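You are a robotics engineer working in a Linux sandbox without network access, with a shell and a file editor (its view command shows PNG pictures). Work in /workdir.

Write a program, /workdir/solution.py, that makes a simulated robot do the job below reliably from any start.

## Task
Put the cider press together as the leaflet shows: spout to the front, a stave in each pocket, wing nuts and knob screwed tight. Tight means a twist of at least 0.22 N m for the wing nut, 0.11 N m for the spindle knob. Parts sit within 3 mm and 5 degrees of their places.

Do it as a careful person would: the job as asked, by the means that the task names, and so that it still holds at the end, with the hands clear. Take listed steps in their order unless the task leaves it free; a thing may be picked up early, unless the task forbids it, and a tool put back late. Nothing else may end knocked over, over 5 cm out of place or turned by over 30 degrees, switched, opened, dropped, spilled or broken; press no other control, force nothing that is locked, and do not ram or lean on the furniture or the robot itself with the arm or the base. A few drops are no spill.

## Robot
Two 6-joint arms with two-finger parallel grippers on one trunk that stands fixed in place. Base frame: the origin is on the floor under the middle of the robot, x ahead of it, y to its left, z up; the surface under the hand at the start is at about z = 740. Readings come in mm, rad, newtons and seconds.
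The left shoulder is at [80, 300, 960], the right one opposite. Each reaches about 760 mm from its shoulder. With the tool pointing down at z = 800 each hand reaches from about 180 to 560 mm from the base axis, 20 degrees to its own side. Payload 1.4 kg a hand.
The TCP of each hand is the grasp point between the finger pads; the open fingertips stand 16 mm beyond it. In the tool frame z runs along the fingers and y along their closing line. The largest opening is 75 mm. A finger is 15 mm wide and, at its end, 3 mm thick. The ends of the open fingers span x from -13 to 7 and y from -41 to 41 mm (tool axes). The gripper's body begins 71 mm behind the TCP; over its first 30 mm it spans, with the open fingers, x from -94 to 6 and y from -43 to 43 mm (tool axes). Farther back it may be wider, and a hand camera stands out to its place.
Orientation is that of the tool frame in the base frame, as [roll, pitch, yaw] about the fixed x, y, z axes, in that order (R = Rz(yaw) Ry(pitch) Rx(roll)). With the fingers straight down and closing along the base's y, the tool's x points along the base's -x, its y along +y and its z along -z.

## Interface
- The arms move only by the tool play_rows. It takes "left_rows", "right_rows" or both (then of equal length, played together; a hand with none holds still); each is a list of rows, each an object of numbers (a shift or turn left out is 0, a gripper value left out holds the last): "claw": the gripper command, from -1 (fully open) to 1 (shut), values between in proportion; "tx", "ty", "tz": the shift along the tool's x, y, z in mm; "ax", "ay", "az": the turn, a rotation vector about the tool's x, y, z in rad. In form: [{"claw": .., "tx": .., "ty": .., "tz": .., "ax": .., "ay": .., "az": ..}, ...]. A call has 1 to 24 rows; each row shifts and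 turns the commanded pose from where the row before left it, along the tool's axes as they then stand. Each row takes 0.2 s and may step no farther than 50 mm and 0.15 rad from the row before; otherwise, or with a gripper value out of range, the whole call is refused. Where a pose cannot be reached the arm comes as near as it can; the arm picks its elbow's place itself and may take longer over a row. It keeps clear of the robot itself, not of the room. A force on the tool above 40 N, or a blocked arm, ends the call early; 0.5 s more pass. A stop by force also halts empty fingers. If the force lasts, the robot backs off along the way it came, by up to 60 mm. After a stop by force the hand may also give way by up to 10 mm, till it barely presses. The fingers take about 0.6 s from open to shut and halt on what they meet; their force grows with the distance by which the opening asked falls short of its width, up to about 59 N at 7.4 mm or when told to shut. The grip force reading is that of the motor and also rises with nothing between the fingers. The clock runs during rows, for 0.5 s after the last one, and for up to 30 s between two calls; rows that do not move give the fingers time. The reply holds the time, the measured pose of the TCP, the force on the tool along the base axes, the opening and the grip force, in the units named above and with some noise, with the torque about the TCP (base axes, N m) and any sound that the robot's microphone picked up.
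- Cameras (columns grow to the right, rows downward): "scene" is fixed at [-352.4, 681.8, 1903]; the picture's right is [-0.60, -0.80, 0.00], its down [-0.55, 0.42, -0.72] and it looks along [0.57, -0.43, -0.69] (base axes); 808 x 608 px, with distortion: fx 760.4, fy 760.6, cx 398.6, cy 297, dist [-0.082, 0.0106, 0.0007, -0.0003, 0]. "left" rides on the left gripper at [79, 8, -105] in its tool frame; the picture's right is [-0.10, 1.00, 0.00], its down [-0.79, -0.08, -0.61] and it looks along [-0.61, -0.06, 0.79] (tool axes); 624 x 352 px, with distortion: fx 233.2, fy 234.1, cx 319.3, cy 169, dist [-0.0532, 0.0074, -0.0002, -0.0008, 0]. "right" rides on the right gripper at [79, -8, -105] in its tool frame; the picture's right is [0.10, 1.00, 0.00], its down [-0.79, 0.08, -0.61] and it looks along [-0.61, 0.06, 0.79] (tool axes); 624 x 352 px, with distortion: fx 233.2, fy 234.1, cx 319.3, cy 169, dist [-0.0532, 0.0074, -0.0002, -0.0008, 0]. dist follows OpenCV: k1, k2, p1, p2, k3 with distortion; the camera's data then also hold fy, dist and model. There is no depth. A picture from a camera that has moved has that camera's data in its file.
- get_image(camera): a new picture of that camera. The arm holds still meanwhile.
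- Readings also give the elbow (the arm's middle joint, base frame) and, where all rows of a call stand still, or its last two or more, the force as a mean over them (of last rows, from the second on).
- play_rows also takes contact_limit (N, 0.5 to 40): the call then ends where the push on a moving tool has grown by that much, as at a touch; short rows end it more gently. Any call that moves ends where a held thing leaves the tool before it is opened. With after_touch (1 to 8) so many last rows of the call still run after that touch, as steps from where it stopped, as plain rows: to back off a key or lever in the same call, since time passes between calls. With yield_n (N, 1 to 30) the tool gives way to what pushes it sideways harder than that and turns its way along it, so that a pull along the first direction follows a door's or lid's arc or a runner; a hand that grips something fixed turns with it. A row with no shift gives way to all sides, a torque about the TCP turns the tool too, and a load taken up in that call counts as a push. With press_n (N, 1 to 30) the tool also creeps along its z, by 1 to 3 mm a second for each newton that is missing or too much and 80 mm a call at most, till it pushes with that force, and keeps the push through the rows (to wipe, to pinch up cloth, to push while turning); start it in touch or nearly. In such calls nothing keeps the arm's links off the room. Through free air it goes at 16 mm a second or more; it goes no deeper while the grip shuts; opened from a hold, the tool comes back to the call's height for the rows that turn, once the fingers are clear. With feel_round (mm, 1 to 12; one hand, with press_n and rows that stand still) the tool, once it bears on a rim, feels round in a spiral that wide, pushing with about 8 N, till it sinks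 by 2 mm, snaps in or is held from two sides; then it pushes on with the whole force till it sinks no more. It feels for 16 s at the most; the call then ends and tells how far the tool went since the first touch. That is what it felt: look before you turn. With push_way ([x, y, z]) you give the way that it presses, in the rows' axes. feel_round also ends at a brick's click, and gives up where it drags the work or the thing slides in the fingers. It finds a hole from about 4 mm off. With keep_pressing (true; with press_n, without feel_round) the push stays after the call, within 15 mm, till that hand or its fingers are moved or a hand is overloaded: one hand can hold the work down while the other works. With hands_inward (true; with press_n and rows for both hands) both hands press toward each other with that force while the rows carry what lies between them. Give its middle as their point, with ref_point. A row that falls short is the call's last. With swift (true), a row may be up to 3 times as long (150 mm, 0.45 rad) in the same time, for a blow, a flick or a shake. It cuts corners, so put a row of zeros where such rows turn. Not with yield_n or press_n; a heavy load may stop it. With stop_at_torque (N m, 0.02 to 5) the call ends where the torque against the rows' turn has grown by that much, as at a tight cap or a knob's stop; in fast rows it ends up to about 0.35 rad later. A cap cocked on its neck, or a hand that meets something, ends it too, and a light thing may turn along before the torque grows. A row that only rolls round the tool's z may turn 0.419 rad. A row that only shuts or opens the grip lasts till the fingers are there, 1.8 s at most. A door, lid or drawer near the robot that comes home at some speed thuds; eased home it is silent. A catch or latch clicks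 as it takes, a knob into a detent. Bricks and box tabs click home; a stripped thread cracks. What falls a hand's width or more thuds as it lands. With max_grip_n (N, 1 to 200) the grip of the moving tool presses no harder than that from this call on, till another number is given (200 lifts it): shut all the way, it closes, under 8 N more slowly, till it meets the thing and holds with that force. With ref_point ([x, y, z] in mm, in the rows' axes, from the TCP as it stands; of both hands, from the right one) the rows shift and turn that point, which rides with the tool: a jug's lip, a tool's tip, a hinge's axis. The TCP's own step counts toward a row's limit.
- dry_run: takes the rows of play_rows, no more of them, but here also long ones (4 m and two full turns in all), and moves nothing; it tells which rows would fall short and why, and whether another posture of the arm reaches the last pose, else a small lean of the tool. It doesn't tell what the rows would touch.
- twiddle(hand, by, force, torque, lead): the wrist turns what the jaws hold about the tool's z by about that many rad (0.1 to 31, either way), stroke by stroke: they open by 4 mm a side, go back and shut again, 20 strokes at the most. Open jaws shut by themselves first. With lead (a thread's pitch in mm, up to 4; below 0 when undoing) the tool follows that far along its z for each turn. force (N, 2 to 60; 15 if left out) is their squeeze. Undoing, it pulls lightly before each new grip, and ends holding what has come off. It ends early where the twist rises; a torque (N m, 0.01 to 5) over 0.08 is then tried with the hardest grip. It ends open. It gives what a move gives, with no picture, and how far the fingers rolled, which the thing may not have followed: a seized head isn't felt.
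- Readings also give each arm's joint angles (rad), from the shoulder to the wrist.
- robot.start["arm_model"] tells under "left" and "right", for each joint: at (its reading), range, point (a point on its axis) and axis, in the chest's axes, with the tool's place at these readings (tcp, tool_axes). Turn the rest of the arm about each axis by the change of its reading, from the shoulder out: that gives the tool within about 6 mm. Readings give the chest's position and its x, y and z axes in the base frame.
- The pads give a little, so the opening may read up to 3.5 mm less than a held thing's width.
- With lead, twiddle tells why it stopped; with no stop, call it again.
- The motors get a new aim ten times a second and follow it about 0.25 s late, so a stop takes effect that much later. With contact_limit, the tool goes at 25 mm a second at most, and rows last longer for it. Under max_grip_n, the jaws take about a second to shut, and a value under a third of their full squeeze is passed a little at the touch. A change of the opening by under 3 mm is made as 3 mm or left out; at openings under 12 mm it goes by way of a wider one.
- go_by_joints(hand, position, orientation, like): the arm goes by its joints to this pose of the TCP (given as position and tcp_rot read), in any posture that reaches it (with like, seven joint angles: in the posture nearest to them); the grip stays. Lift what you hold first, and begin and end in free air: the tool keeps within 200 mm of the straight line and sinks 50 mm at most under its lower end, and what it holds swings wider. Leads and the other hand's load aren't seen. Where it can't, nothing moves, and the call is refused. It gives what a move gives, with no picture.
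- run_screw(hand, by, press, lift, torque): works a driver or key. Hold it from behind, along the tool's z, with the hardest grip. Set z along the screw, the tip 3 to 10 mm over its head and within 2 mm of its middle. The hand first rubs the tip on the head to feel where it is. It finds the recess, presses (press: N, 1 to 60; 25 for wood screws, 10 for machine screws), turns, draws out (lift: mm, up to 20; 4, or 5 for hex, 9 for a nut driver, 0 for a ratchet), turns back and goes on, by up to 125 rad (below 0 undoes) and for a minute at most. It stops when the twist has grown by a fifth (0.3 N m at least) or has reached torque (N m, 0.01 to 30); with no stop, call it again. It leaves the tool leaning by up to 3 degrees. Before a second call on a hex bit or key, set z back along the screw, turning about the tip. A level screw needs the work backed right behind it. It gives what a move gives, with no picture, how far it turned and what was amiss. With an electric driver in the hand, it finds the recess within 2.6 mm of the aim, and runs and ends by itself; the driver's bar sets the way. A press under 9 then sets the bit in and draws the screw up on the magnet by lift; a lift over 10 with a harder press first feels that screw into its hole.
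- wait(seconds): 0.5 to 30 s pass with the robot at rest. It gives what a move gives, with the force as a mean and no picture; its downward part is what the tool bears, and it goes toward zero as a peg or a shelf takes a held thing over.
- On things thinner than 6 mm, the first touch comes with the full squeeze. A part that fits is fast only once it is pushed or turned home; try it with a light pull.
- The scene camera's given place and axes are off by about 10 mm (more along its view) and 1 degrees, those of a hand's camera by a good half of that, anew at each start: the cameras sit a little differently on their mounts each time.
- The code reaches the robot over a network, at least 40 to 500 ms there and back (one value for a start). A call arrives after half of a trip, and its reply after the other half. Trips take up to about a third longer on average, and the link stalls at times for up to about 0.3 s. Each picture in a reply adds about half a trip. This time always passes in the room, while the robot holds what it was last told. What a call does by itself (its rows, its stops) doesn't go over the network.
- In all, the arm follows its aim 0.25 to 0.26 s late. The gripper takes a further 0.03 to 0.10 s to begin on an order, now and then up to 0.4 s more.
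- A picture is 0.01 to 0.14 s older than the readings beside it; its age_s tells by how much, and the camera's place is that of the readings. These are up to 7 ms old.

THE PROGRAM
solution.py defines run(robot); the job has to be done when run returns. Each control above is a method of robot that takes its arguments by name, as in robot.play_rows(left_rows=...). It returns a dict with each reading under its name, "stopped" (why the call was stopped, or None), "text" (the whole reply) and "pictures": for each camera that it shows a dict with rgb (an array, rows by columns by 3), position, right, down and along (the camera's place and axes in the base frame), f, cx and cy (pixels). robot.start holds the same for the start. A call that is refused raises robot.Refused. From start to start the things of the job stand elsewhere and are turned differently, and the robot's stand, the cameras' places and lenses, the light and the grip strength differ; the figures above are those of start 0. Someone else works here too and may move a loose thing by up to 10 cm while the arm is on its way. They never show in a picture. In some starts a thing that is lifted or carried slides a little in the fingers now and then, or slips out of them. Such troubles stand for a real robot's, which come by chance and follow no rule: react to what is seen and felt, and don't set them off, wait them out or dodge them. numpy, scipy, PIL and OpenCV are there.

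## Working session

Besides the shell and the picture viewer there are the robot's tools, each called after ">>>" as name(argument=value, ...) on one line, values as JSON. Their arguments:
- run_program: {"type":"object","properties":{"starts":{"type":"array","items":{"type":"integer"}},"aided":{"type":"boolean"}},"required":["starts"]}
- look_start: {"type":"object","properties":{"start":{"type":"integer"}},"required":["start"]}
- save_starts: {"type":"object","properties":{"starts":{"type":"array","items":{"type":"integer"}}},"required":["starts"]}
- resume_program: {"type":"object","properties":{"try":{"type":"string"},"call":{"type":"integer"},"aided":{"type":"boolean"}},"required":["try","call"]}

Start 0 reads:
time_s: 0.0
left_position: [398.3, 299.7, 883.8]
left_tcp_rot: [3.129, 0.002, 3.133]
left_wrist_force: [-0.1, -0.2, 0.1]
left_ft_torque: [0.0, 0.02, -0.03]
left_grip_width: 75.0
left_grasp_force: 0.0
left_joint angles: [0.007, 0.471, 0.0, 1.625, 1.044, 1.583, -0.002]
left_elbow: [200.1, 298.9, 1194.9]
right_position: [396.2, -300.4, 883.7]
right_tcp_rot: [3.138, -0.009, -3.141]
right_wrist_force: [0.0, -0.3, -0.5]
right_ft_torque: [0.02, 0.0, 0.02]
right_grip_width: 75.0
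right_grasp_force: 0.0
right_joint angles: [-0.003, 0.473, 0.0, 1.625, 1.052, 1.567, -0.002]
right_elbow: [200.1, -300.0, 1194.8]
chest position: [0.0, -0.1, 960.0]
chest axes: [[1.0, 0.0, 0.0], [0.0, 1.0, 0.0], [0.0, 0.0, 1.0]]
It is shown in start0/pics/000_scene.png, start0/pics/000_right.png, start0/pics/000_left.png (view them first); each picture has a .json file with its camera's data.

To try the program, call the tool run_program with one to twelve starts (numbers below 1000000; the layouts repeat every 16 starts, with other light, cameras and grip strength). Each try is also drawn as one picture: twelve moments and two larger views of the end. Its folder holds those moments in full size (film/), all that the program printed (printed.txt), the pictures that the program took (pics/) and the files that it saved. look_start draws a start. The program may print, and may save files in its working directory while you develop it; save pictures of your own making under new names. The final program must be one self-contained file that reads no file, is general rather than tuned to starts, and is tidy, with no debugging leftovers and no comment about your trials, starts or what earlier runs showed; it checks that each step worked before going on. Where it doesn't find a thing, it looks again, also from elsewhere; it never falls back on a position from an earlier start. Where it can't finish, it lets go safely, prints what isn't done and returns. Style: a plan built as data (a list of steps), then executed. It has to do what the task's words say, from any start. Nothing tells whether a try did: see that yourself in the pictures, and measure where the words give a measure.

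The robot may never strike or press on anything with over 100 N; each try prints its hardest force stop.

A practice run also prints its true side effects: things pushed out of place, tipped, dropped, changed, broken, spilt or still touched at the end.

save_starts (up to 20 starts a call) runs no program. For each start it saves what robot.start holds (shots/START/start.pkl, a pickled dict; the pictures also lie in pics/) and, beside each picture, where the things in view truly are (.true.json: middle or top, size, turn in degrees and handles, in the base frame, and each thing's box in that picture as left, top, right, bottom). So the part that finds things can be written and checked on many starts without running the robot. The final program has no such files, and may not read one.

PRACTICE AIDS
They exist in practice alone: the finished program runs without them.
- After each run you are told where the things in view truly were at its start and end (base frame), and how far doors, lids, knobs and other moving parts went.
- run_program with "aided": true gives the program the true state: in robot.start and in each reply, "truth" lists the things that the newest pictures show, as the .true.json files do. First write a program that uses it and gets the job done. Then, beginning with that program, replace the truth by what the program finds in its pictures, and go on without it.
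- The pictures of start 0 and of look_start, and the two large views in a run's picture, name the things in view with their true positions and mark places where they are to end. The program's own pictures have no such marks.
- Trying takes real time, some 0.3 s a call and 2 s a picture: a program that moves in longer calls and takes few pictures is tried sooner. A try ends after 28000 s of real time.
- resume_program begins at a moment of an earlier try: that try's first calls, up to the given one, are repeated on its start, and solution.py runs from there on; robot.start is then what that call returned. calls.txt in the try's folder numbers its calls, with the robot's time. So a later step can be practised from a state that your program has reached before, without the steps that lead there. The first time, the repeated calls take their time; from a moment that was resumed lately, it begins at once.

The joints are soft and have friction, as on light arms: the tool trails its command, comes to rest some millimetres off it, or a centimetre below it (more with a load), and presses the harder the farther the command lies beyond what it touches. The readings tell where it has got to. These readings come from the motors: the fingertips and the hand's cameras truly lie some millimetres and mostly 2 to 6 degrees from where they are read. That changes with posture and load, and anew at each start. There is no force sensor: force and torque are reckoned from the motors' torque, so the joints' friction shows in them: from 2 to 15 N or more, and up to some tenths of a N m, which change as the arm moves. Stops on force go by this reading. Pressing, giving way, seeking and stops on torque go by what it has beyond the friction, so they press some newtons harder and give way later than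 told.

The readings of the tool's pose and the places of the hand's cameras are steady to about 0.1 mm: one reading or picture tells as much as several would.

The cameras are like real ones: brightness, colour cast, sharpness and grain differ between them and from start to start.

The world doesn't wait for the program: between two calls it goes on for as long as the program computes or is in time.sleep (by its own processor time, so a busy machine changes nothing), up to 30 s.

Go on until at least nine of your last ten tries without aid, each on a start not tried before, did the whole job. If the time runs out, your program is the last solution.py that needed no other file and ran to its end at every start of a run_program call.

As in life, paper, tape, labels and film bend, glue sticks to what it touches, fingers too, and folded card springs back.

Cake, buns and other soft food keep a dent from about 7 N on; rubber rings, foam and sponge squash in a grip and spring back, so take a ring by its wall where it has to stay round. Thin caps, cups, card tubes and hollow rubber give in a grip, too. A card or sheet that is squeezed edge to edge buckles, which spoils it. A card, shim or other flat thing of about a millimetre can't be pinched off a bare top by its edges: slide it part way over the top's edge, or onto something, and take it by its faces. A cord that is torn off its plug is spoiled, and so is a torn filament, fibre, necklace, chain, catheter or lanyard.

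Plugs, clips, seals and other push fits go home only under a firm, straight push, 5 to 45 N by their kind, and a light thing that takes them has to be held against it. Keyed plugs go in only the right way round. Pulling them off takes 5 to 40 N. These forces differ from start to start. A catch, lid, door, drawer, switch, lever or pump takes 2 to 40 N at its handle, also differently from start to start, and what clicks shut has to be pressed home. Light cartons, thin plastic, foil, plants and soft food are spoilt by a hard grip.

```bash
cd /workdir; ls -laR . | head -50; cat start0/pics/*.json; python3 -V; nproc; free -g
```

```text
.:
total 16
drwxr-xr-x  4 agent agent 4096 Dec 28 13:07 .
drwxr-xr-x 22 root  root  4096 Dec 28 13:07 ..
drwxr-xr-x  2 agent agent 4096 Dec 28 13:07 pics
drwxr-xr-x  3 agent agent 4096 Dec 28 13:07 start0

./pics:
total 8
drwxr-xr-x 2 agent agent 4096 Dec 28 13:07 .
drwxr-xr-x 4 agent agent 4096 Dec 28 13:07 ..

./start0:
total 12
drwxr-xr-x 3 agent agent 4096 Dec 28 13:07 .
drwxr-xr-x 4 agent agent 4096 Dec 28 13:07 ..
drwxr-xr-x 2 agent agent 4096 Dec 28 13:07 pics

./start0/pics:
total 1332
drwxr-xr-x 2 agent agent   4096 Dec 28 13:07 .
drwxr-xr-x 3 agent agent   4096 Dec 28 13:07 ..
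-rw-r--r-- 1 agent agent    276 Jan  1  1970 000_left.json
-rw-r--r-- 1 agent agent 304650 Jan  1  1970 000_left.png
-rw-r--r-- 1 agent agent    275 Jan  1  1970 000_right.json
-rw-r--r-- 1 agent agent 288949 Jan  1  1970 000_right.png
-rw-r--r-- 1 agent agent    276 Jan  1  1970 000_scene.json
-rw-r--r-- 1 agent agent 744855 Jan  1  1970 000_scene.png
{"position": [319.0, 307.2, 989.2], "right": [0.1067, 0.9942, 0.0121], "down": [0.7849, -0.0916, 0.6128], "along": [0.6104, -0.0559, -0.7902], "f": 233.2, "cx": 319.3, "cy": 169.0, "fy": 234.1, "dist": [-0.0532, 0.0074, -0.0002, -0.0008, 0], "model": "radial", "age_s": 0.038}{"position": [316.4, -308.1, 989.3], "right": [-0.0979, 0.9952, 0.0044], "down": [0.7918, 0.0751, 0.6062], "along": [0.603, 0.0628, -0.7954], "f": 233.2, "cx": 319.3, "cy": 169.0, "fy": 234.1, "dist": [-0.0532, 0.0074, -0.0002, -0.0008, 0], "model": "radial", "age_s": 0.042}{"position": [-352.4, 681.8, 1903.0], "right": [-0.6016, -0.7988, 0.0], "down": [-0.5547, 0.4178, -0.7195], "along": [0.5747, -0.4329, -0.6945], "f": 760.4, "cx": 398.6, "cy": 297.0, "fy": 760.6, "dist": [-0.082, 0.0106, 0.0007, -0.0003, 0], "model": "radial", "age_s": 0.041}Python 3.13.15
2
               total        used        free      shared  buff/cache   available
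Mem:               3           0           3           0           0           3
Swap:              0           0           0
```

View /workdir/start0/pics/000_scene.png

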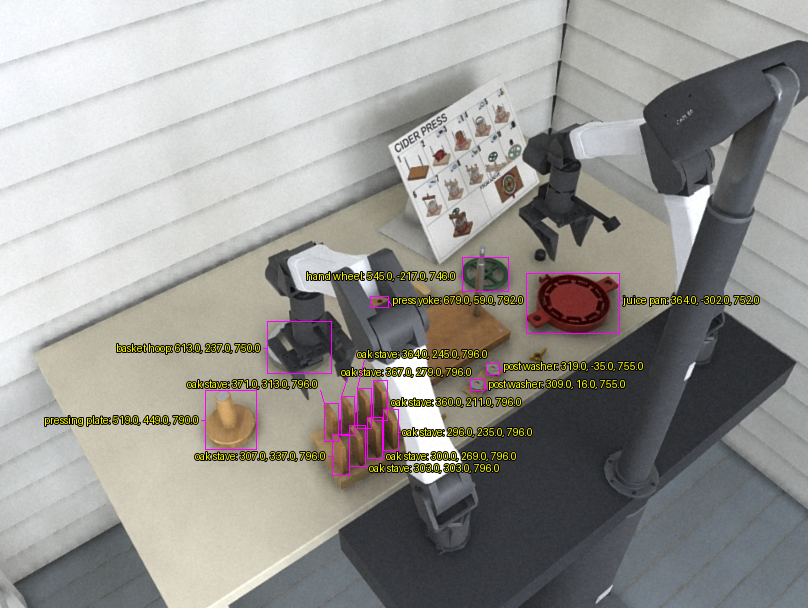

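View /workdir/start0/pics/000_left.png

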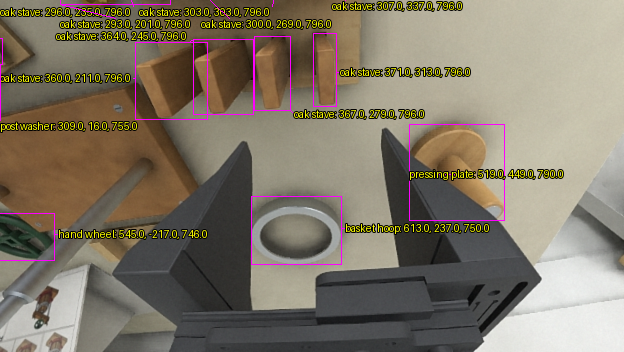

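View /workdir/start0/pics/000_right.png

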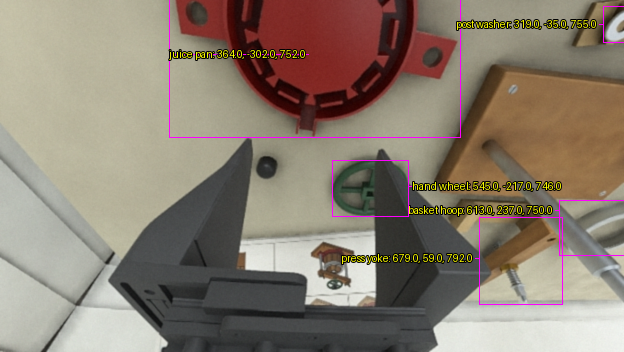

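>>> save_starts(starts=[0,1,2,3,4,5,6,7,8,9,10,11,12,13,14,15])

```text
shots/0: start.pkl, pics/000_scene.true.json, pics/000_right.true.json, pics/000_left.true.json
shots/1: start.pkl, pics/000_scene.true.json, pics/000_right.true.json, pics/000_left.true.json
shots/2: start.pkl, pics/000_scene.true.json, pics/000_right.true.json, pics/000_left.true.json
shots/3: start.pkl, pics/000_scene.true.json, pics/000_right.true.json, pics/000_left.true.json
shots/4: start.pkl, pics/000_scene.true.json, pics/000_right.true.json, pics/000_left.true.json
shots/5: start.pkl, pics/000_scene.true.json, pics/000_right.true.json, pics/000_left.true.json
shots/6: start.pkl, pics/000_scene.true.json, pics/000_right.true.json, pics/000_left.true.json
shots/7: start.pkl, pics/000_scene.true.json, pics/000_right.true.json, pics/000_left.true.json
shots/8: start.pkl, pics/000_scene.true.json, pics/000_right.true.json, pics/000_left.true.json
shots/9: start.pkl, pics/000_scene.true.json, pics/000_right.true.json, pics/000_left.true.json
shots/10: start.pkl, pics/000_scene.true.json, pics/000_right.true.json, pics/000_left.true.json
shots/11: start.pkl, pics/000_scene.true.json, pics/000_right.true.json, pics/000_left.true.json
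shots/12: start.pkl, pics/000_scene.true.json, pics/000_right.true.json, pics/000_left.true.json
shots/13: start.pkl, pics/000_scene.true.json, pics/000_right.true.json, pics/000_left.true.json
shots/14: start.pkl, pics/000_scene.true.json, pics/000_right.true.json, pics/000_left.true.json
shots/15: start.pkl, pics/000_scene.true.json, pics/000_right.true.json, pics/000_left.true.json
```

>>> look_start(start=1)

```text
time_s: 0.0
left_position: [396.1, 301.6, 887.7]
left_tcp_rot: [3.138, -0.009, 3.141]
left_wrist_force: [0.0, 1.0, 0.2]
left_ft_torque: [-0.02, 0.01, 0.01]
left_grip_width: 75.0
left_grasp_force: 0.0
left_joint angles: [-0.002, 0.469, 0.0, 1.614, 1.066, 1.574, -0.002]
left_elbow: [199.2, 300.0, 1195.1]
right_position: [398.1, -302.1, 883.4]
right_tcp_rot: [-3.136, -0.002, 3.14]
right_wrist_force: [-0.1, 0.3, 0.0]
right_ft_torque: [-0.02, 0.04, -0.02]
right_grip_width: 75.0
right_grasp_force: 0.0
right_joint angles: [-0.003, 0.475, 0.0, 1.623, 1.045, 1.576, -0.002]
right_elbow: [201.0, -301.0, 1195.1]
chest position: [0.1, 0.1, 959.9]
chest axes: [[1.0, 0.0, 0.0], [0.0, 1.0, 0.0], [0.0, 0.0, 1.0]]
pictures: runs/002_start1/pics/000_scene.png, runs/002_start1/pics/000_right.png, runs/002_start1/pics/000_left.png
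```

```bash
cd /workdir; ls -R shots/0 runs; cat shots/0/pics/000_scene.true.json; echo; python3 -c "
import pickle,pprint
d=pickle.load(open('shots/0/start.pkl','rb'))
for k,v in d.items():
    if k=='pictures':
        for c,p in v.items(): print(c,{a:(b if a!='rgb' else b.shape) for a,b in p.items()})
    else: print(k, v)
"
```

```text
runs:
002_start1

runs/002_start1:
pics

runs/002_start1/pics:
000_left.json
000_left.png
000_right.json
000_right.png
000_scene.json
000_scene.png

shots/0:
pics
start.pkl

shots/0/pics:
000_left.json
000_left.png
000_left.true.json
000_right.json
000_right.png
000_right.true.json
000_scene.json
000_scene.png
000_scene.true.json
{"time_s": 0.0, "things": [{"name": "juice pan", "centre": [364.0, -302.0, 752.0], "size": [236.0, 184.0, 24.0], "yaw": 85.0, "tilt": 0, "foot_top_z": [740.0, 764.0], "box": [526, 273, 619, 333]}, {"name": "oak stave", "centre": [307.0, 337.0, 796.0], "size": [10.0, 32.0, 100.0], "yaw": -96.0, "tilt": 0, "foot_top_z": [746.0, 846.0], "box": [332, 434, 349, 475]}, {"name": "oak stave", "centre": [303.0, 303.0, 796.0], "size": [10.0, 32.0, 100.0], "yaw": -96.0, "tilt": 0, "foot_top_z": [746.0, 846.0], "box": [349, 425, 365, 466]}, {"name": "oak stave", "centre": [300.0, 269.0, 796.0], "size": [10.0, 32.0, 100.0], "yaw": -96.0, "tilt": 0, "foot_top_z": [746.0, 846.0], "box": [367, 417, 382, 458]}, {"name": "oak stave", "centre": [296.0, 235.0, 796.0], "size": [10.0, 32.0, 100.0], "yaw": -96.0, "tilt": 0, "foot_top_z": [746.0, 846.0], "box": [383, 409, 398, 450]}, {"name": "oak stave", "centre": [293.0, 201.0, 796.0], "size": [10.0, 32.0, 100.0], "yaw": -96.0, "tilt": 0, "foot_top_z": [746.0, 846.0]}, {"name": "oak stave", "centre": [371.0, 313.0, 796.0], "size": [10.0, 32.0, 100.0], "yaw": -96.0, "tilt": 0, "foot_top_z":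 [746.0, 846.0], "box": [324, 403, 338, 441]}, {"name": "oak stave", "centre": [367.0, 279.0, 796.0], "size": [10.0, 32.0, 100.0], "yaw": -96.0, "tilt": 0, "foot_top_z": [746.0, 846.0], "box": [341, 396, 354, 435]}, {"name": "oak stave", "centre": [364.0, 245.0, 796.0], "size": [10.0, 32.0, 100.0], "yaw": -96.0, "tilt": 0, "foot_top_z": [746.0, 846.0], "box": [357, 388, 371, 428]}, {"name": "oak stave", "centre": [360.0, 211.0, 796.0], "size": [10.0, 32.0, 100.0], "yaw": -96.0, "tilt": 0, "foot_top_z": [746.0, 846.0], "box": [373, 380, 387, 420]}, {"name": "basket hoop", "centre": [613.0, 237.0, 750.0], "size": [136.0, 134.0, 21.0], "yaw": 102.0, "tilt": 0, "foot_top_z": [740.0, 761.0], "box": [267, 321, 331, 373]}, {"name": "pressing plate", "centre": [519.0, 449.0, 790.0], "size": [94.0, 94.0, 100.0], "yaw": 140.0, "tilt": 0, "foot_top_z": [740.0, 840.0], "box": [205, 390, 256, 449]}, {"name": "press yoke", "centre": [679.0, 59.0, 792.0], "size": [244.0, 34.0, 102.0], "yaw": -178.0, "tilt": 8, "foot_top_z": [725.0, 859.0], "box": [370, 296, 388, 307]}, {"name": "post washer", "centre": [309.0, 16.0, 755.0], "size": [26.0, 26.0, 2.0], "yaw": -79.0, "tilt": 0, "foot_top_z": [754.0, 756.0], "box": [470, 379, 484, 390]}, {"name": "post washer", "centre": [319.0, -35.0, 755.0], "size": [26.0, 26.0, 2.0], "yaw": -79.0, "tilt": 0, "foot_top_z": [754.0, 756.0], "box": [486, 363, 499, 374]}, {"name": "hand wheel", "centre": [545.0, -217.0, 746.0], "size": [112.0, 112.0, 17.0], "yaw": -88.0, "tilt": 0, "foot_top_z": [738.0, 755.0], "box": [462, 257, 508, 291]}]}
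stopped None
text time_s: 0.0
left_position: [398.3, 299.7, 883.8]
left_tcp_rot: [3.129, 0.002, 3.133]
left_wrist_force: [-0.1, -0.2, 0.1]
left_ft_torque: [0.0, 0.02, -0.03]
left_grip_width: 75.0
left_grasp_force: 0.0
left_joint angles: [0.007, 0.471, 0.0, 1.625, 1.044, 1.583, -0.002]
left_elbow: [200.1, 298.9, 1194.9]
right_position: [396.2, -300.4, 883.7]
right_tcp_rot: [3.138, -0.009, -3.141]
right_wrist_force: [0.0, -0.3, -0.5]
right_ft_torque: [0.02, 0.0, 0.02]
right_grip_width: 75.0
right_grasp_force: 0.0
right_joint angles: [-0.003, 0.473, 0.0, 1.625, 1.052, 1.567, -0.002]
right_elbow: [200.1, -300.0, 1194.8]
chest position: [0.0, -0.1, 960.0]
chest axes: [[1.0, 0.0, 0.0], [0.0, 1.0, 0.0], [0.0, 0.0, 1.0]]
time_s 0.0
left_position [398.3, 299.7, 883.8]
left_tcp_rot [3.129, 0.002, 3.133]
left_wrist_force [-0.1, -0.2, 0.1]
left_ft_torque [0.0, 0.02, -0.03]
left_grip_width 75.0
left_grasp_force 0.0
left_joint angles [0.007, 0.471, 0.0, 1.625, 1.044, 1.583, -0.002]
left_elbow [200.1, 298.9, 1194.9]
right_position [396.2, -300.4, 883.7]
right_tcp_rot [3.138, -0.009, -3.141]
right_wrist_force [0.0, -0.3, -0.5]
right_ft_torque [0.02, 0.0, 0.02]
right_grip_width 75.0
right_grasp_force 0.0
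right_joint angles [-0.003, 0.473, 0.0, 1.625, 1.052, 1.567, -0.002]
right_elbow [200.1, -300.0, 1194.8]
chest position [0.0, -0.1, 960.0]
chest axes [[1.0, 0.0, 0.0], [0.0, 1.0, 0.0], [0.0, 0.0, 1.0]]
scene {'position': array([-352.4,  681.8, 1903. ]), 'right': array([-0.6016, -0.7988,  0.    ]), 'down': array([-0.5547,  0.4178, -0.7195]), 'along': array([ 0.5747, -0.4329, -0.6945]), 'f': 760.4, 'cx': 398.6, 'cy': 297.0, 'fy': 760.6, 'dist': array([-0.082 ,  0.0106,  0.0007, -0.0003,  0.    ]), 'model': 'radial', 'age_s': 0.041, 'rgb': (608, 808, 3)}
right {'position': array([ 316.4, -308.1,  989.3]), 'right': array([-0.0979,  0.9952,  0.0044]), 'down': array([0.7918, 0.0751, 0.6062]), 'along': array([ 0.603 ,  0.0628, -0.7954]), 'f': 233.2, 'cx': 319.3, 'cy': 169.0, 'fy': 234.1, 'dist': array([-0.0532,  0.0074, -0.0002, -0.0008,  0.    ]), 'model': 'radial', 'age_s': 0.042, 'rgb': (352, 624, 3)}
left {'position': array([319. , 307.2, 989.2]), 'right': array([0.1067, 0.9942, 0.0121]), 'down': array([ 0.7849, -0.0916,  0.6128]), 'along': array([ 0.6104, -0.0559, -0.7902]), 'f': 233.2, 'cx': 319.3, 'cy': 169.0, 'fy': 234.1, 'dist': array([-0.0532,  0.0074, -0.0002, -0.0008,  0.    ]), 'model': 'radial', 'age_s': 0.038, 'rgb': (352, 624, 3)}
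arm_model {'left': {'at': [0.0075, 0.47159, 0.0, 1.6249, 1.04388, 1.58319, -0.00192], 'range': [[-2.58309, 3.01942], [-1.53589, 2.05949], [0.0, 0.0], [0.03491, 3.05433], [-1.53589, 1.53589], [0.03491, 3.10669], [-2.05949, 2.05949]], 'point': [[60.0, 300.0, -40.9], [80.0, 299.8, 0.0], [80.0, 299.8, 0.0], [199.9, 298.9, 235.2], [442.0, 297.1, 164.2], [481.5, 296.8, 90.2], [442.1, 297.6, 54.9]], 'axis': [[0.0, 0.0, -1.0], [0.0075, 1.0, 0.0], [0.0, 0.0, 0.0], [0.0075, 1.0, 0.0], [0.0075, 1.0, 0.0], [1.0, -0.0075, 0.0013], [-0.0014, -0.0123, 0.9999]], 'slides': [False, False, False, False, False, False, False], 'tcp': [398.3, 299.6, -76.2], 'tool_axes': [[-1.0, 0.0094, -0.0013], [0.0094, 0.9999, 0.0123], [0.0014, 0.0123, -0.9999]]}, 'right': {'at': [-0.00262, 0.47316, 0.0, 1.62438, 1.05261, 1.56696, -0.00262], 'range': [[-2.58309, 3.01942], [-1.53589, 2.05949], [0.0, 0.0], [0.03491, 3.05433], [-1.53589, 1.53589], [0.03491, 3.10669], [-2.05949, 2.05949]], 'point': [[60.0, -300.0, -40.9], [80.0, -300.0, 0.0], [80.0, -300.0, 0.0], [200.3, -300.3, 235.0], [442.3, -301.0, 163.7], [481.1, -301.1, 89.3], [441.3, -300.9, 54.4]], 'axis': [[0.0, 0.0, 1.0], [0.0026, 1.0, 0.0], [0.0, 0.0, 0.0], [0.0026, 1.0, 0.0], [0.0026, 1.0, 0.0], [-1.0, 0.0026, 0.0086], [-0.0086, 0.0039, -1.0]], 'slides': [False, False, False, False, False, False, False], 'tcp': [396.2, -300.3, -76.3], 'tool_axes': [[-1.0, 0.0001, 0.0086], [0.0001, 1.0, 0.0039], [-0.0086, 0.0039, -1.0]]}}
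```

View /workdir/runs/002_start1/pics/000_scene.png

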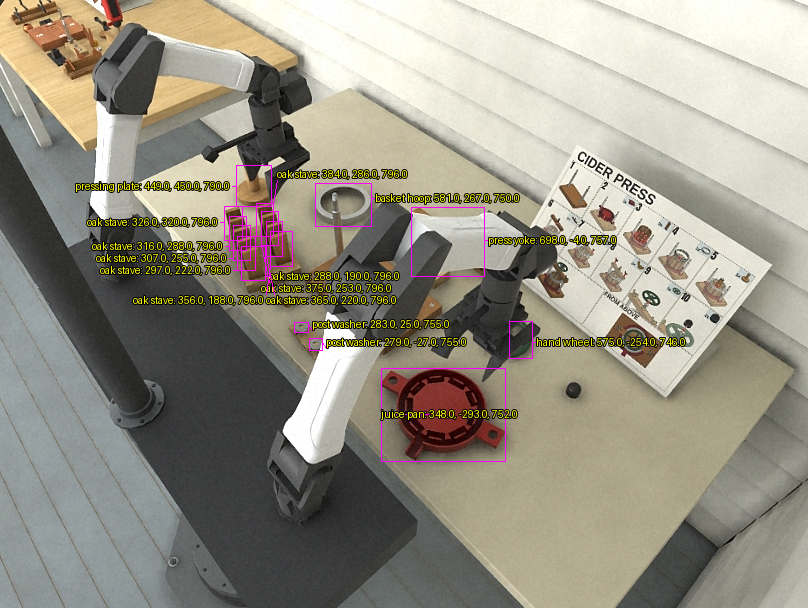

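```bash
cd /workdir; mkdir -p dev view; cat > dev/sheet.py <<'E'
import sys,cv2,numpy as np
def sheet(files,cols,out,scale=1.0,labels=None):
    ims=[cv2.imread(f) if isinstance(f,str) else f for f in files]
    ims=[cv2.resize(i,None,fx=scale,fy=scale,interpolation=cv2.INTER_AREA if scale<1 else cv2.INTER_CUBIC) for i in ims]
    h=max(i.shape[0] for i in ims);w=max(i.shape[1] for i in ims)
    rows=(len(ims)+cols-1)//cols
    S=np.zeros((rows*h,cols*w,3),np.uint8)
    for k,i in enumerate(ims):
        r,c=divmod(k,cols); S[r*h:r*h+i.shape[0],c*w:c*w+i.shape[1]]=i
        lab=labels[k] if labels else (files[k].split('/')[-1] if isinstance(files[k],str) else str(k))
        cv2.putText(S,lab,(c*w+3,r*h+14),0,0.45,(0,255,255),1)
    cv2.imwrite(out,S)
if __name__=='__main__':
    sheet(sys.argv[4:],int(sys.argv[2]),sys.argv[1],float(sys.argv[3]))
E
python3 dev/sheet.py view/a.png 2 1 shots/{2,3,4,5}/pics/000_scene.png
python3 dev/sheet.py view/b.png 4 0.6 shots/{6,7,8,9,10,11,12,13,14,15,0,1}/pics/000_scene.png
python3 - <<'E'
import json,pickle
for s in range(16):
    th={}
    for c in ['scene','left','right']:
        for t in json.load(open(f'shots/{s}/pics/000_{c}.true.json'))['things']:
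            th[(t['name'],tuple(t['centre']))]=t
    d=pickle.load(open(f'shots/{s}/start.pkl','rb'))
    print('---',s,d['pictures']['scene']['position'],d['pictures']['scene']['f'],d['pictures']['left']['f'])
    st=[t for k,t in th.items() if k[0]=='oak stave']
    import numpy as np
    print('  staves',len(st),np.mean([t['centre'] for t in st],0),st[0]['size'],st[0]['yaw'])
    for k,t in sorted(th.items()):
        if k[0]!='oak stave': print('  ',t['name'],t['centre'],t['size'],t['yaw'],t['tilt'],t['foot_top_z'],{a:b for a,b in t.items() if a not in ('name','centre','size','yaw','tilt','foot_top_z','box')})
E
```

```text
--- 0 [-352.4  681.8 1903. ] 760.4 233.2
  staves 9 [329.         265.88888889 796.        ] [10.0, 32.0, 100.0] -96.0
   basket hoop [613.0, 237.0, 750.0] [136.0, 134.0, 21.0] 102.0 0 [740.0, 761.0] {}
   hand wheel [545.0, -217.0, 746.0] [112.0, 112.0, 17.0] -88.0 0 [738.0, 755.0] {}
   juice pan [364.0, -302.0, 752.0] [236.0, 184.0, 24.0] 85.0 0 [740.0, 764.0] {}
   post washer [309.0, 16.0, 755.0] [26.0, 26.0, 2.0] -79.0 0 [754.0, 756.0] {}
   post washer [319.0, -35.0, 755.0] [26.0, 26.0, 2.0] -79.0 0 [754.0, 756.0] {}
   press yoke [679.0, 59.0, 792.0] [244.0, 34.0, 102.0] -178.0 8 [725.0, 859.0] {}
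   pressing plate [519.0, 449.0, 790.0] [94.0, 94.0, 100.0] 140.0 0 [740.0, 840.0] {}
--- 1 [ -59.2 -627.  1661.5] 590.0 233.2
  staves 9 [334.88888889 246.88888889 796.        ] [10.0, 32.0, 100.0] -106.0
   basket hoop [581.0, 267.0, 750.0] [136.0, 134.0, 21.0] 58.0 0 [740.0, 761.0] {}
   hand wheel [575.0, -254.0, 746.0] [112.0, 112.0, 17.0] -71.0 0 [738.0, 755.0] {}
   juice pan [348.0, -293.0, 752.0] [236.0, 184.0, 24.0] -75.0 0 [740.0, 764.0] {}
   post washer [279.0, -27.0, 755.0] [26.0, 26.0, 2.0] -94.0 0 [754.0, 756.0] {}
   post washer [283.0, 25.0, 755.0] [26.0, 26.0, 2.0] -94.0 0 [754.0, 756.0] {}
   press yoke [698.0, -4.0, 757.0] [244.0, 34.0, 102.0] -90.0 90 [740.0, 774.0] {}
   pressing plate [449.0, 450.0, 790.0] [94.0, 94.0, 100.0] -172.0 0 [740.0, 840.0] {}
--- 2 [   3.  -538.8 1699.5] 604.0 233.2
  staves 9 [394.22222222 353.22222222 796.        ] [10.0, 32.0, 100.0] -83.0
   basket hoop [671.0, 331.0, 750.0] [136.0, 134.0, 21.0] 19.0 0 [740.0, 761.0] {}
   hand wheel [627.0, -199.0, 746.0] [112.0, 112.0, 17.0] -62.0 0 [738.0, 755.0] {}
   juice pan [380.0, -336.0, 752.0] [236.0, 184.0, 24.0] 90.0 0 [740.0, 764.0] {}
   post washer [358.0, 112.0, 755.0] [26.0, 26.0, 2.0] -80.0 0 [754.0, 756.0] {}
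   post washer [367.0, 61.0, 755.0] [26.0, 26.0, 2.0] -80.0 0 [754.0, 756.0] {}
   press yoke [612.0, 74.0, 801.0] [244.0, 34.0, 102.0] 57.0 1 [748.0, 854.0] {}
   pressing plate [670.0, 528.0, 790.0] [94.0, 94.0, 100.0] -148.0 0 [740.0, 840.0] {}
--- 3 [-154.4  759.  1928.6] 760.4 233.2
  staves 9 [382.11111111 303.33333333 796.        ] [10.0, 32.0, 100.0] -98.0
   basket hoop [566.0, 237.0, 750.0] [136.0, 134.0, 21.0] -2.0 0 [740.0, 761.0] {}
   hand wheel [613.0, -254.0, 746.0] [112.0, 112.0, 17.0] -73.0 0 [738.0, 755.0] {}
   juice pan [359.0, -318.0, 752.0] [236.0, 184.0, 24.0] -98.0 0 [740.0, 764.0] {}
   post washer [315.0, -5.0, 755.0] [26.0, 26.0, 2.0] -100.0 0 [754.0, 756.0] {}
   post washer [324.0, 47.0, 755.0] [26.0, 26.0, 2.0] -100.0 0 [754.0, 756.0] {}
   press yoke [692.0, 3.0, 791.0] [244.0, 34.0, 102.0] 117.0 0 [740.0, 842.0] {}
   pressing plate [625.0, 397.0, 790.0] [94.0, 94.0, 100.0] -100.0 0 [740.0, 840.0] {}
--- 4 [ 120.3 -549.4 1797.2] 596.5 233.2
  staves 9 [422.33333333 247.88888889 796.        ] [10.0, 32.0, 100.0] -97.0
   basket hoop [767.0, 160.0, 750.0] [136.0, 134.0, 21.0] -170.0 0 [740.0, 761.0] {}
   hand wheel [660.0, -252.0, 746.0] [112.0, 112.0, 17.0] 95.0 0 [738.0, 755.0] {}
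   juice pan [455.0, -368.0, 752.0] [236.0, 184.0, 24.0] -85.0 0 [740.0, 764.0] {}
   post washer [371.0, -24.0, 755.0] [26.0, 26.0, 2.0] -78.0 0 [754.0, 756.0] {}
   post washer [382.0, -75.0, 755.0] [26.0, 26.0, 2.0] -78.0 0 [754.0, 756.0] {}
   press yoke [655.0, -43.0, 794.0] [244.0, 34.0, 102.0] -23.0 10 [722.0, 866.0] {}
   pressing plate [476.0, 422.0, 790.0] [94.0, 94.0, 100.0] 54.0 0 [740.0, 840.0] {}
--- 5 [ 199.8 -479.4 1765.9] 567.4 233.2
  staves 9 [478.66666667 356.66666667 796.        ] [10.0, 32.0, 100.0] -82.0
   basket hoop [747.0, 327.0, 750.0] [136.0, 134.0, 21.0] -85.0 0 [740.0, 761.0] {}
   hand wheel [732.0, -147.0, 746.0] [112.0, 112.0, 17.0] -62.0 0 [738.0, 755.0] {}
   juice pan [506.0, -291.0, 752.0] [236.0, 184.0, 24.0] -73.0 0 [740.0, 764.0] {}
   post washer [452.0, 77.0, 755.0] [26.0, 26.0, 2.0] -81.0 0 [754.0, 756.0] {}
   post washer [460.0, 26.0, 755.0] [26.0, 26.0, 2.0] -81.0 0 [754.0, 756.0] {}
   press yoke [754.0, 185.0, 792.0] [244.0, 34.0, 102.0] 176.0 6 [729.0, 855.0] {}
   pressing plate [801.0, 493.0, 790.0] [94.0, 94.0, 100.0] -81.0 0 [740.0, 840.0] {}
--- 6 [-126.6  744.3 2011.8] 760.4 233.2
  staves 9 [368.22222222 342.88888889 796.        ] [10.0, 32.0, 100.0] -81.0
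   basket hoop [540.0, 323.0, 750.0] [136.0, 134.0, 21.0] -168.0 0 [740.0, 761.0] {}
   hand wheel [617.0, -122.0, 746.0] [112.0, 112.0, 17.0] -90.0 0 [738.0, 755.0] {}
   juice pan [461.0, -327.0, 752.0] [236.0, 184.0, 24.0] 0.0 0 [740.0, 764.0] {}
   post washer [347.0, 68.0, 755.0] [26.0, 26.0, 2.0] -69.0 0 [754.0, 756.0] {}
   post washer [366.0, 20.0, 755.0] [26.0, 26.0, 2.0] -69.0 0 [754.0, 756.0] {}
   press yoke [631.0, 81.0, 775.0] [244.0, 34.0, 102.0] -24.0 87 [739.0, 811.0] {}
   pressing plate [576.0, 521.0, 790.0] [94.0, 94.0, 100.0] -13.0 0 [740.0, 840.0] {}
--- 7 [  55.5 -523.  1726. ] 569.1 233.2
  staves 9 [339.88888889 403.88888889 796.        ] [10.0, 32.0, 100.0] -88.0
   basket hoop [518.0, 473.0, 750.0] [136.0, 134.0, 21.0] 175.0 0 [740.0, 761.0] {}
   hand wheel [556.0, -53.0, 746.0] [112.0, 112.0, 17.0] -88.0 0 [738.0, 755.0] {}
   juice pan [347.0, -266.0, 752.0] [236.0, 184.0, 24.0] -104.0 0 [740.0, 764.0] {}
   post washer [320.0, 178.0, 755.0] [26.0, 26.0, 2.0] -86.0 0 [754.0, 756.0] {}
   post washer [324.0, 126.0, 755.0] [26.0, 26.0, 2.0] -86.0 0 [754.0, 756.0] {}
   press yoke [619.0, 162.0, 792.0] [244.0, 34.0, 102.0] 31.0 4 [731.0, 852.0] {}
   pressing plate [348.0, 632.0, 790.0] [94.0, 94.0, 100.0] 144.0 0 [740.0, 840.0] {}
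--- 8 [-121.8 -582.7 2012. ] 760.4 233.2
  staves 9 [363.66666667 337.44444444 796.        ] [10.0, 32.0, 100.0] -89.0
   basket hoop [565.0, 359.0, 750.0] [136.0, 134.0, 21.0] -113.0 0 [740.0, 761.0] {}
   hand wheel [613.0, -140.0, 746.0] [112.0, 112.0, 17.0] 61.0 0 [738.0, 755.0] {}
   juice pan [410.0, -226.0, 752.0] [236.0, 184.0, 24.0] -81.0 0 [740.0, 764.0] {}
   post washer [330.0, 60.0, 755.0] [26.0, 26.0, 2.0] -103.0 0 [754.0, 756.0] {}
   post washer [342.0, 110.0, 755.0] [26.0, 26.0, 2.0] -103.0 0 [754.0, 756.0] {}
   press yoke [713.0, 161.0, 791.0] [244.0, 34.0, 102.0] 146.0 0 [740.0, 842.0] {}
   pressing plate [477.0, 557.0, 790.0] [94.0, 94.0, 100.0] -158.0 0 [740.0, 840.0] {}
--- 9 [-289.  -669.8 1963.6] 760.4 233.2
  staves 9 [440.22222222 251.55555556 796.        ] [10.0, 32.0, 100.0] -112.0
   basket hoop [674.0, 211.0, 750.0] [136.0, 134.0, 21.0] 104.0 0 [740.0, 761.0] {}
   hand wheel [660.0, -205.0, 746.0] [112.0, 112.0, 17.0] 90.0 0 [738.0, 755.0] {}
   juice pan [430.0, -311.0, 752.0] [236.0, 184.0, 24.0] -63.0 0 [740.0, 764.0] {}
   post washer [390.0, 14.0, 755.0] [26.0, 26.0, 2.0] -65.0 0 [754.0, 756.0] {}
   post washer [412.0, -33.0, 755.0] [26.0, 26.0, 2.0] -65.0 0 [754.0, 756.0] {}
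   press yoke [686.0, -20.0, 797.0] [244.0, 34.0, 102.0] 33.0 2 [742.0, 852.0] {}
   pressing plate [538.0, 463.0, 790.0] [94.0, 94.0, 100.0] 80.0 0 [740.0, 840.0] {}
--- 10 [-215.2  776.9 1938.3] 760.4 233.2
  staves 9 [343.22222222 252.55555556 796.        ] [10.0, 32.0, 100.0] -90.0
   basket hoop [534.0, 262.0, 750.0] [136.0, 134.0, 21.0] -96.0 0 [740.0, 761.0] {}
   hand wheel [548.0, -225.0, 746.0] [112.0, 112.0, 17.0] -107.0 0 [738.0, 755.0] {}
   juice pan [365.0, -324.0, 752.0] [236.0, 184.0, 24.0] -90.0 0 [740.0, 764.0] {}
   post washer [300.0, 6.0, 755.0] [26.0, 26.0, 2.0] -74.0 0 [754.0, 756.0] {}
   post washer [314.0, -44.0, 755.0] [26.0, 26.0, 2.0] -74.0 0 [754.0, 756.0] {}
   press yoke [673.0, 54.0, 791.0] [244.0, 34.0, 102.0] 93.0 0 [740.0, 842.0] {}
   pressing plate [549.0, 430.0, 790.0] [94.0, 94.0, 100.0] 133.0 0 [740.0, 840.0] {}
--- 11 [ 137.9 -570.  1768.9] 612.7 233.2
  staves 9 [340.88888889 260.88888889 796.        ] [10.0, 32.0, 100.0] -88.0
   basket hoop [517.0, 250.0, 750.0] [136.0, 134.0, 21.0] -86.0 0 [740.0, 761.0] {}
   hand wheel [553.0, -259.0, 746.0] [112.0, 112.0, 17.0] -91.0 0 [738.0, 755.0] {}
   juice pan [325.0, -327.0, 752.0] [236.0, 184.0, 24.0] 91.0 0 [740.0, 764.0] {}
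   post washer [320.0, -69.0, 755.0] [26.0, 26.0, 2.0] -97.0 0 [754.0, 756.0] {}
   post washer [326.0, -17.0, 755.0] [26.0, 26.0, 2.0] -97.0 0 [754.0, 756.0] {}
   press yoke [626.0, 23.0, 792.0] [244.0, 34.0, 102.0] 171.0 12 [722.0, 861.0] {}
   pressing plate [333.0, 425.0, 790.0] [94.0, 94.0, 100.0] -10.0 0 [740.0, 840.0] {}
--- 12 [  13.2 -483.2 1702.1] 590.4 233.2
  staves 9 [425.77777778 336.55555556 796.        ] [10.0, 32.0, 100.0] -91.0
   basket hoop [659.0, 259.0, 750.0] [136.0, 134.0, 21.0] 41.0 0 [740.0, 761.0] {}
   hand wheel [592.0, -207.0, 746.0] [112.0, 112.0, 17.0] -83.0 0 [738.0, 755.0] {}
   juice pan [407.0, -220.0, 752.0] [236.0, 184.0, 24.0] -93.0 0 [740.0, 764.0] {}
   post washer [335.0, 32.0, 755.0] [26.0, 26.0, 2.0] -92.0 0 [754.0, 756.0] {}
   post washer [336.0, 84.0, 755.0] [26.0, 26.0, 2.0] -92.0 0 [754.0, 756.0] {}
   press yoke [714.0, -24.0, 791.0] [244.0, 34.0, 102.0] 14.0 0 [740.0, 842.0] {}
   pressing plate [490.0, 490.0, 790.0] [94.0, 94.0, 100.0] 174.0 0 [740.0, 840.0] {}
--- 13 [ 202.1   94.3 1952.3] 707.5 233.2
  staves 9 [451.66666667 301.66666667 796.        ] [10.0, 32.0, 100.0] -102.0
   basket hoop [649.0, 268.0, 750.0] [136.0, 134.0, 21.0] -121.0 0 [740.0, 761.0] {}
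   hand wheel [648.0, -191.0, 746.0] [112.0, 112.0, 17.0] -92.0 0 [738.0, 755.0] {}
   juice pan [434.0, -297.0, 752.0] [236.0, 184.0, 24.0] 103.0 0 [740.0, 764.0] {}
   post washer [407.0, 32.0, 755.0] [26.0, 26.0, 2.0] -73.0 0 [754.0, 756.0] {}
   post washer [422.0, -18.0, 755.0] [26.0, 26.0, 2.0] -73.0 0 [754.0, 756.0] {}
   press yoke [672.0, 22.0, 797.0] [244.0, 34.0, 102.0] 14.0 2 [741.0, 853.0] {}
   pressing plate [756.0, 448.0, 790.0] [94.0, 94.0, 100.0] 23.0 0 [740.0, 840.0] {}
--- 14 [-284.5  945.4 1855.8] 760.4 233.2
  staves 9 [340.44444444 434.66666667 796.        ] [10.0, 32.0, 100.0] -82.0
   basket hoop [586.0, 355.0, 750.0] [136.0, 134.0, 21.0] -82.0 0 [740.0, 761.0] {}
   hand wheel [551.0, -82.0, 746.0] [112.0, 112.0, 17.0] -91.0 0 [738.0, 755.0] {}
   juice pan [363.0, -155.0, 752.0] [236.0, 184.0, 24.0] -86.0 0 [740.0, 764.0] {}
   post washer [310.0, 182.0, 755.0] [26.0, 26.0, 2.0] -81.0 0 [754.0, 756.0] {}
   post washer [318.0, 131.0, 755.0] [26.0, 26.0, 2.0] -81.0 0 [754.0, 756.0] {}
   press yoke [579.0, 130.0, 797.0] [244.0, 34.0, 102.0] 22.0 2 [742.0, 853.0] {}
   pressing plate [616.0, 531.0, 790.0] [94.0, 94.0, 100.0] 24.0 0 [740.0, 840.0] {}
--- 15 [-194.3 1165.9 2151.7] 760.4 233.2
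  staves 9 [396.33333333 260.         796.        ] [10.0, 32.0, 100.0] -90.0
   basket hoop [581.0, 273.0, 750.0] [136.0, 134.0, 21.0] -107.0 0 [740.0, 761.0] {}
   hand wheel [646.0, -288.0, 746.0] [112.0, 112.0, 17.0] -180.0 0 [738.0, 755.0] {}
   juice pan [408.0, -327.0, 752.0] [236.0, 184.0, 24.0] 78.0 0 [740.0, 764.0] {}
   post washer [323.0, -36.0, 755.0] [26.0, 26.0, 2.0] -97.0 0 [754.0, 756.0] {}
   post washer [329.0, 16.0, 755.0] [26.0, 26.0, 2.0] -97.0 0 [754.0, 756.0] {}
   press yoke [703.0, -125.0, 757.0] [244.0, 34.0, 102.0] -150.0 90 [740.0, 774.0] {}
   pressing plate [386.0, 436.0, 790.0] [94.0, 94.0, 100.0] -23.0 0 [740.0, 840.0] {}
```

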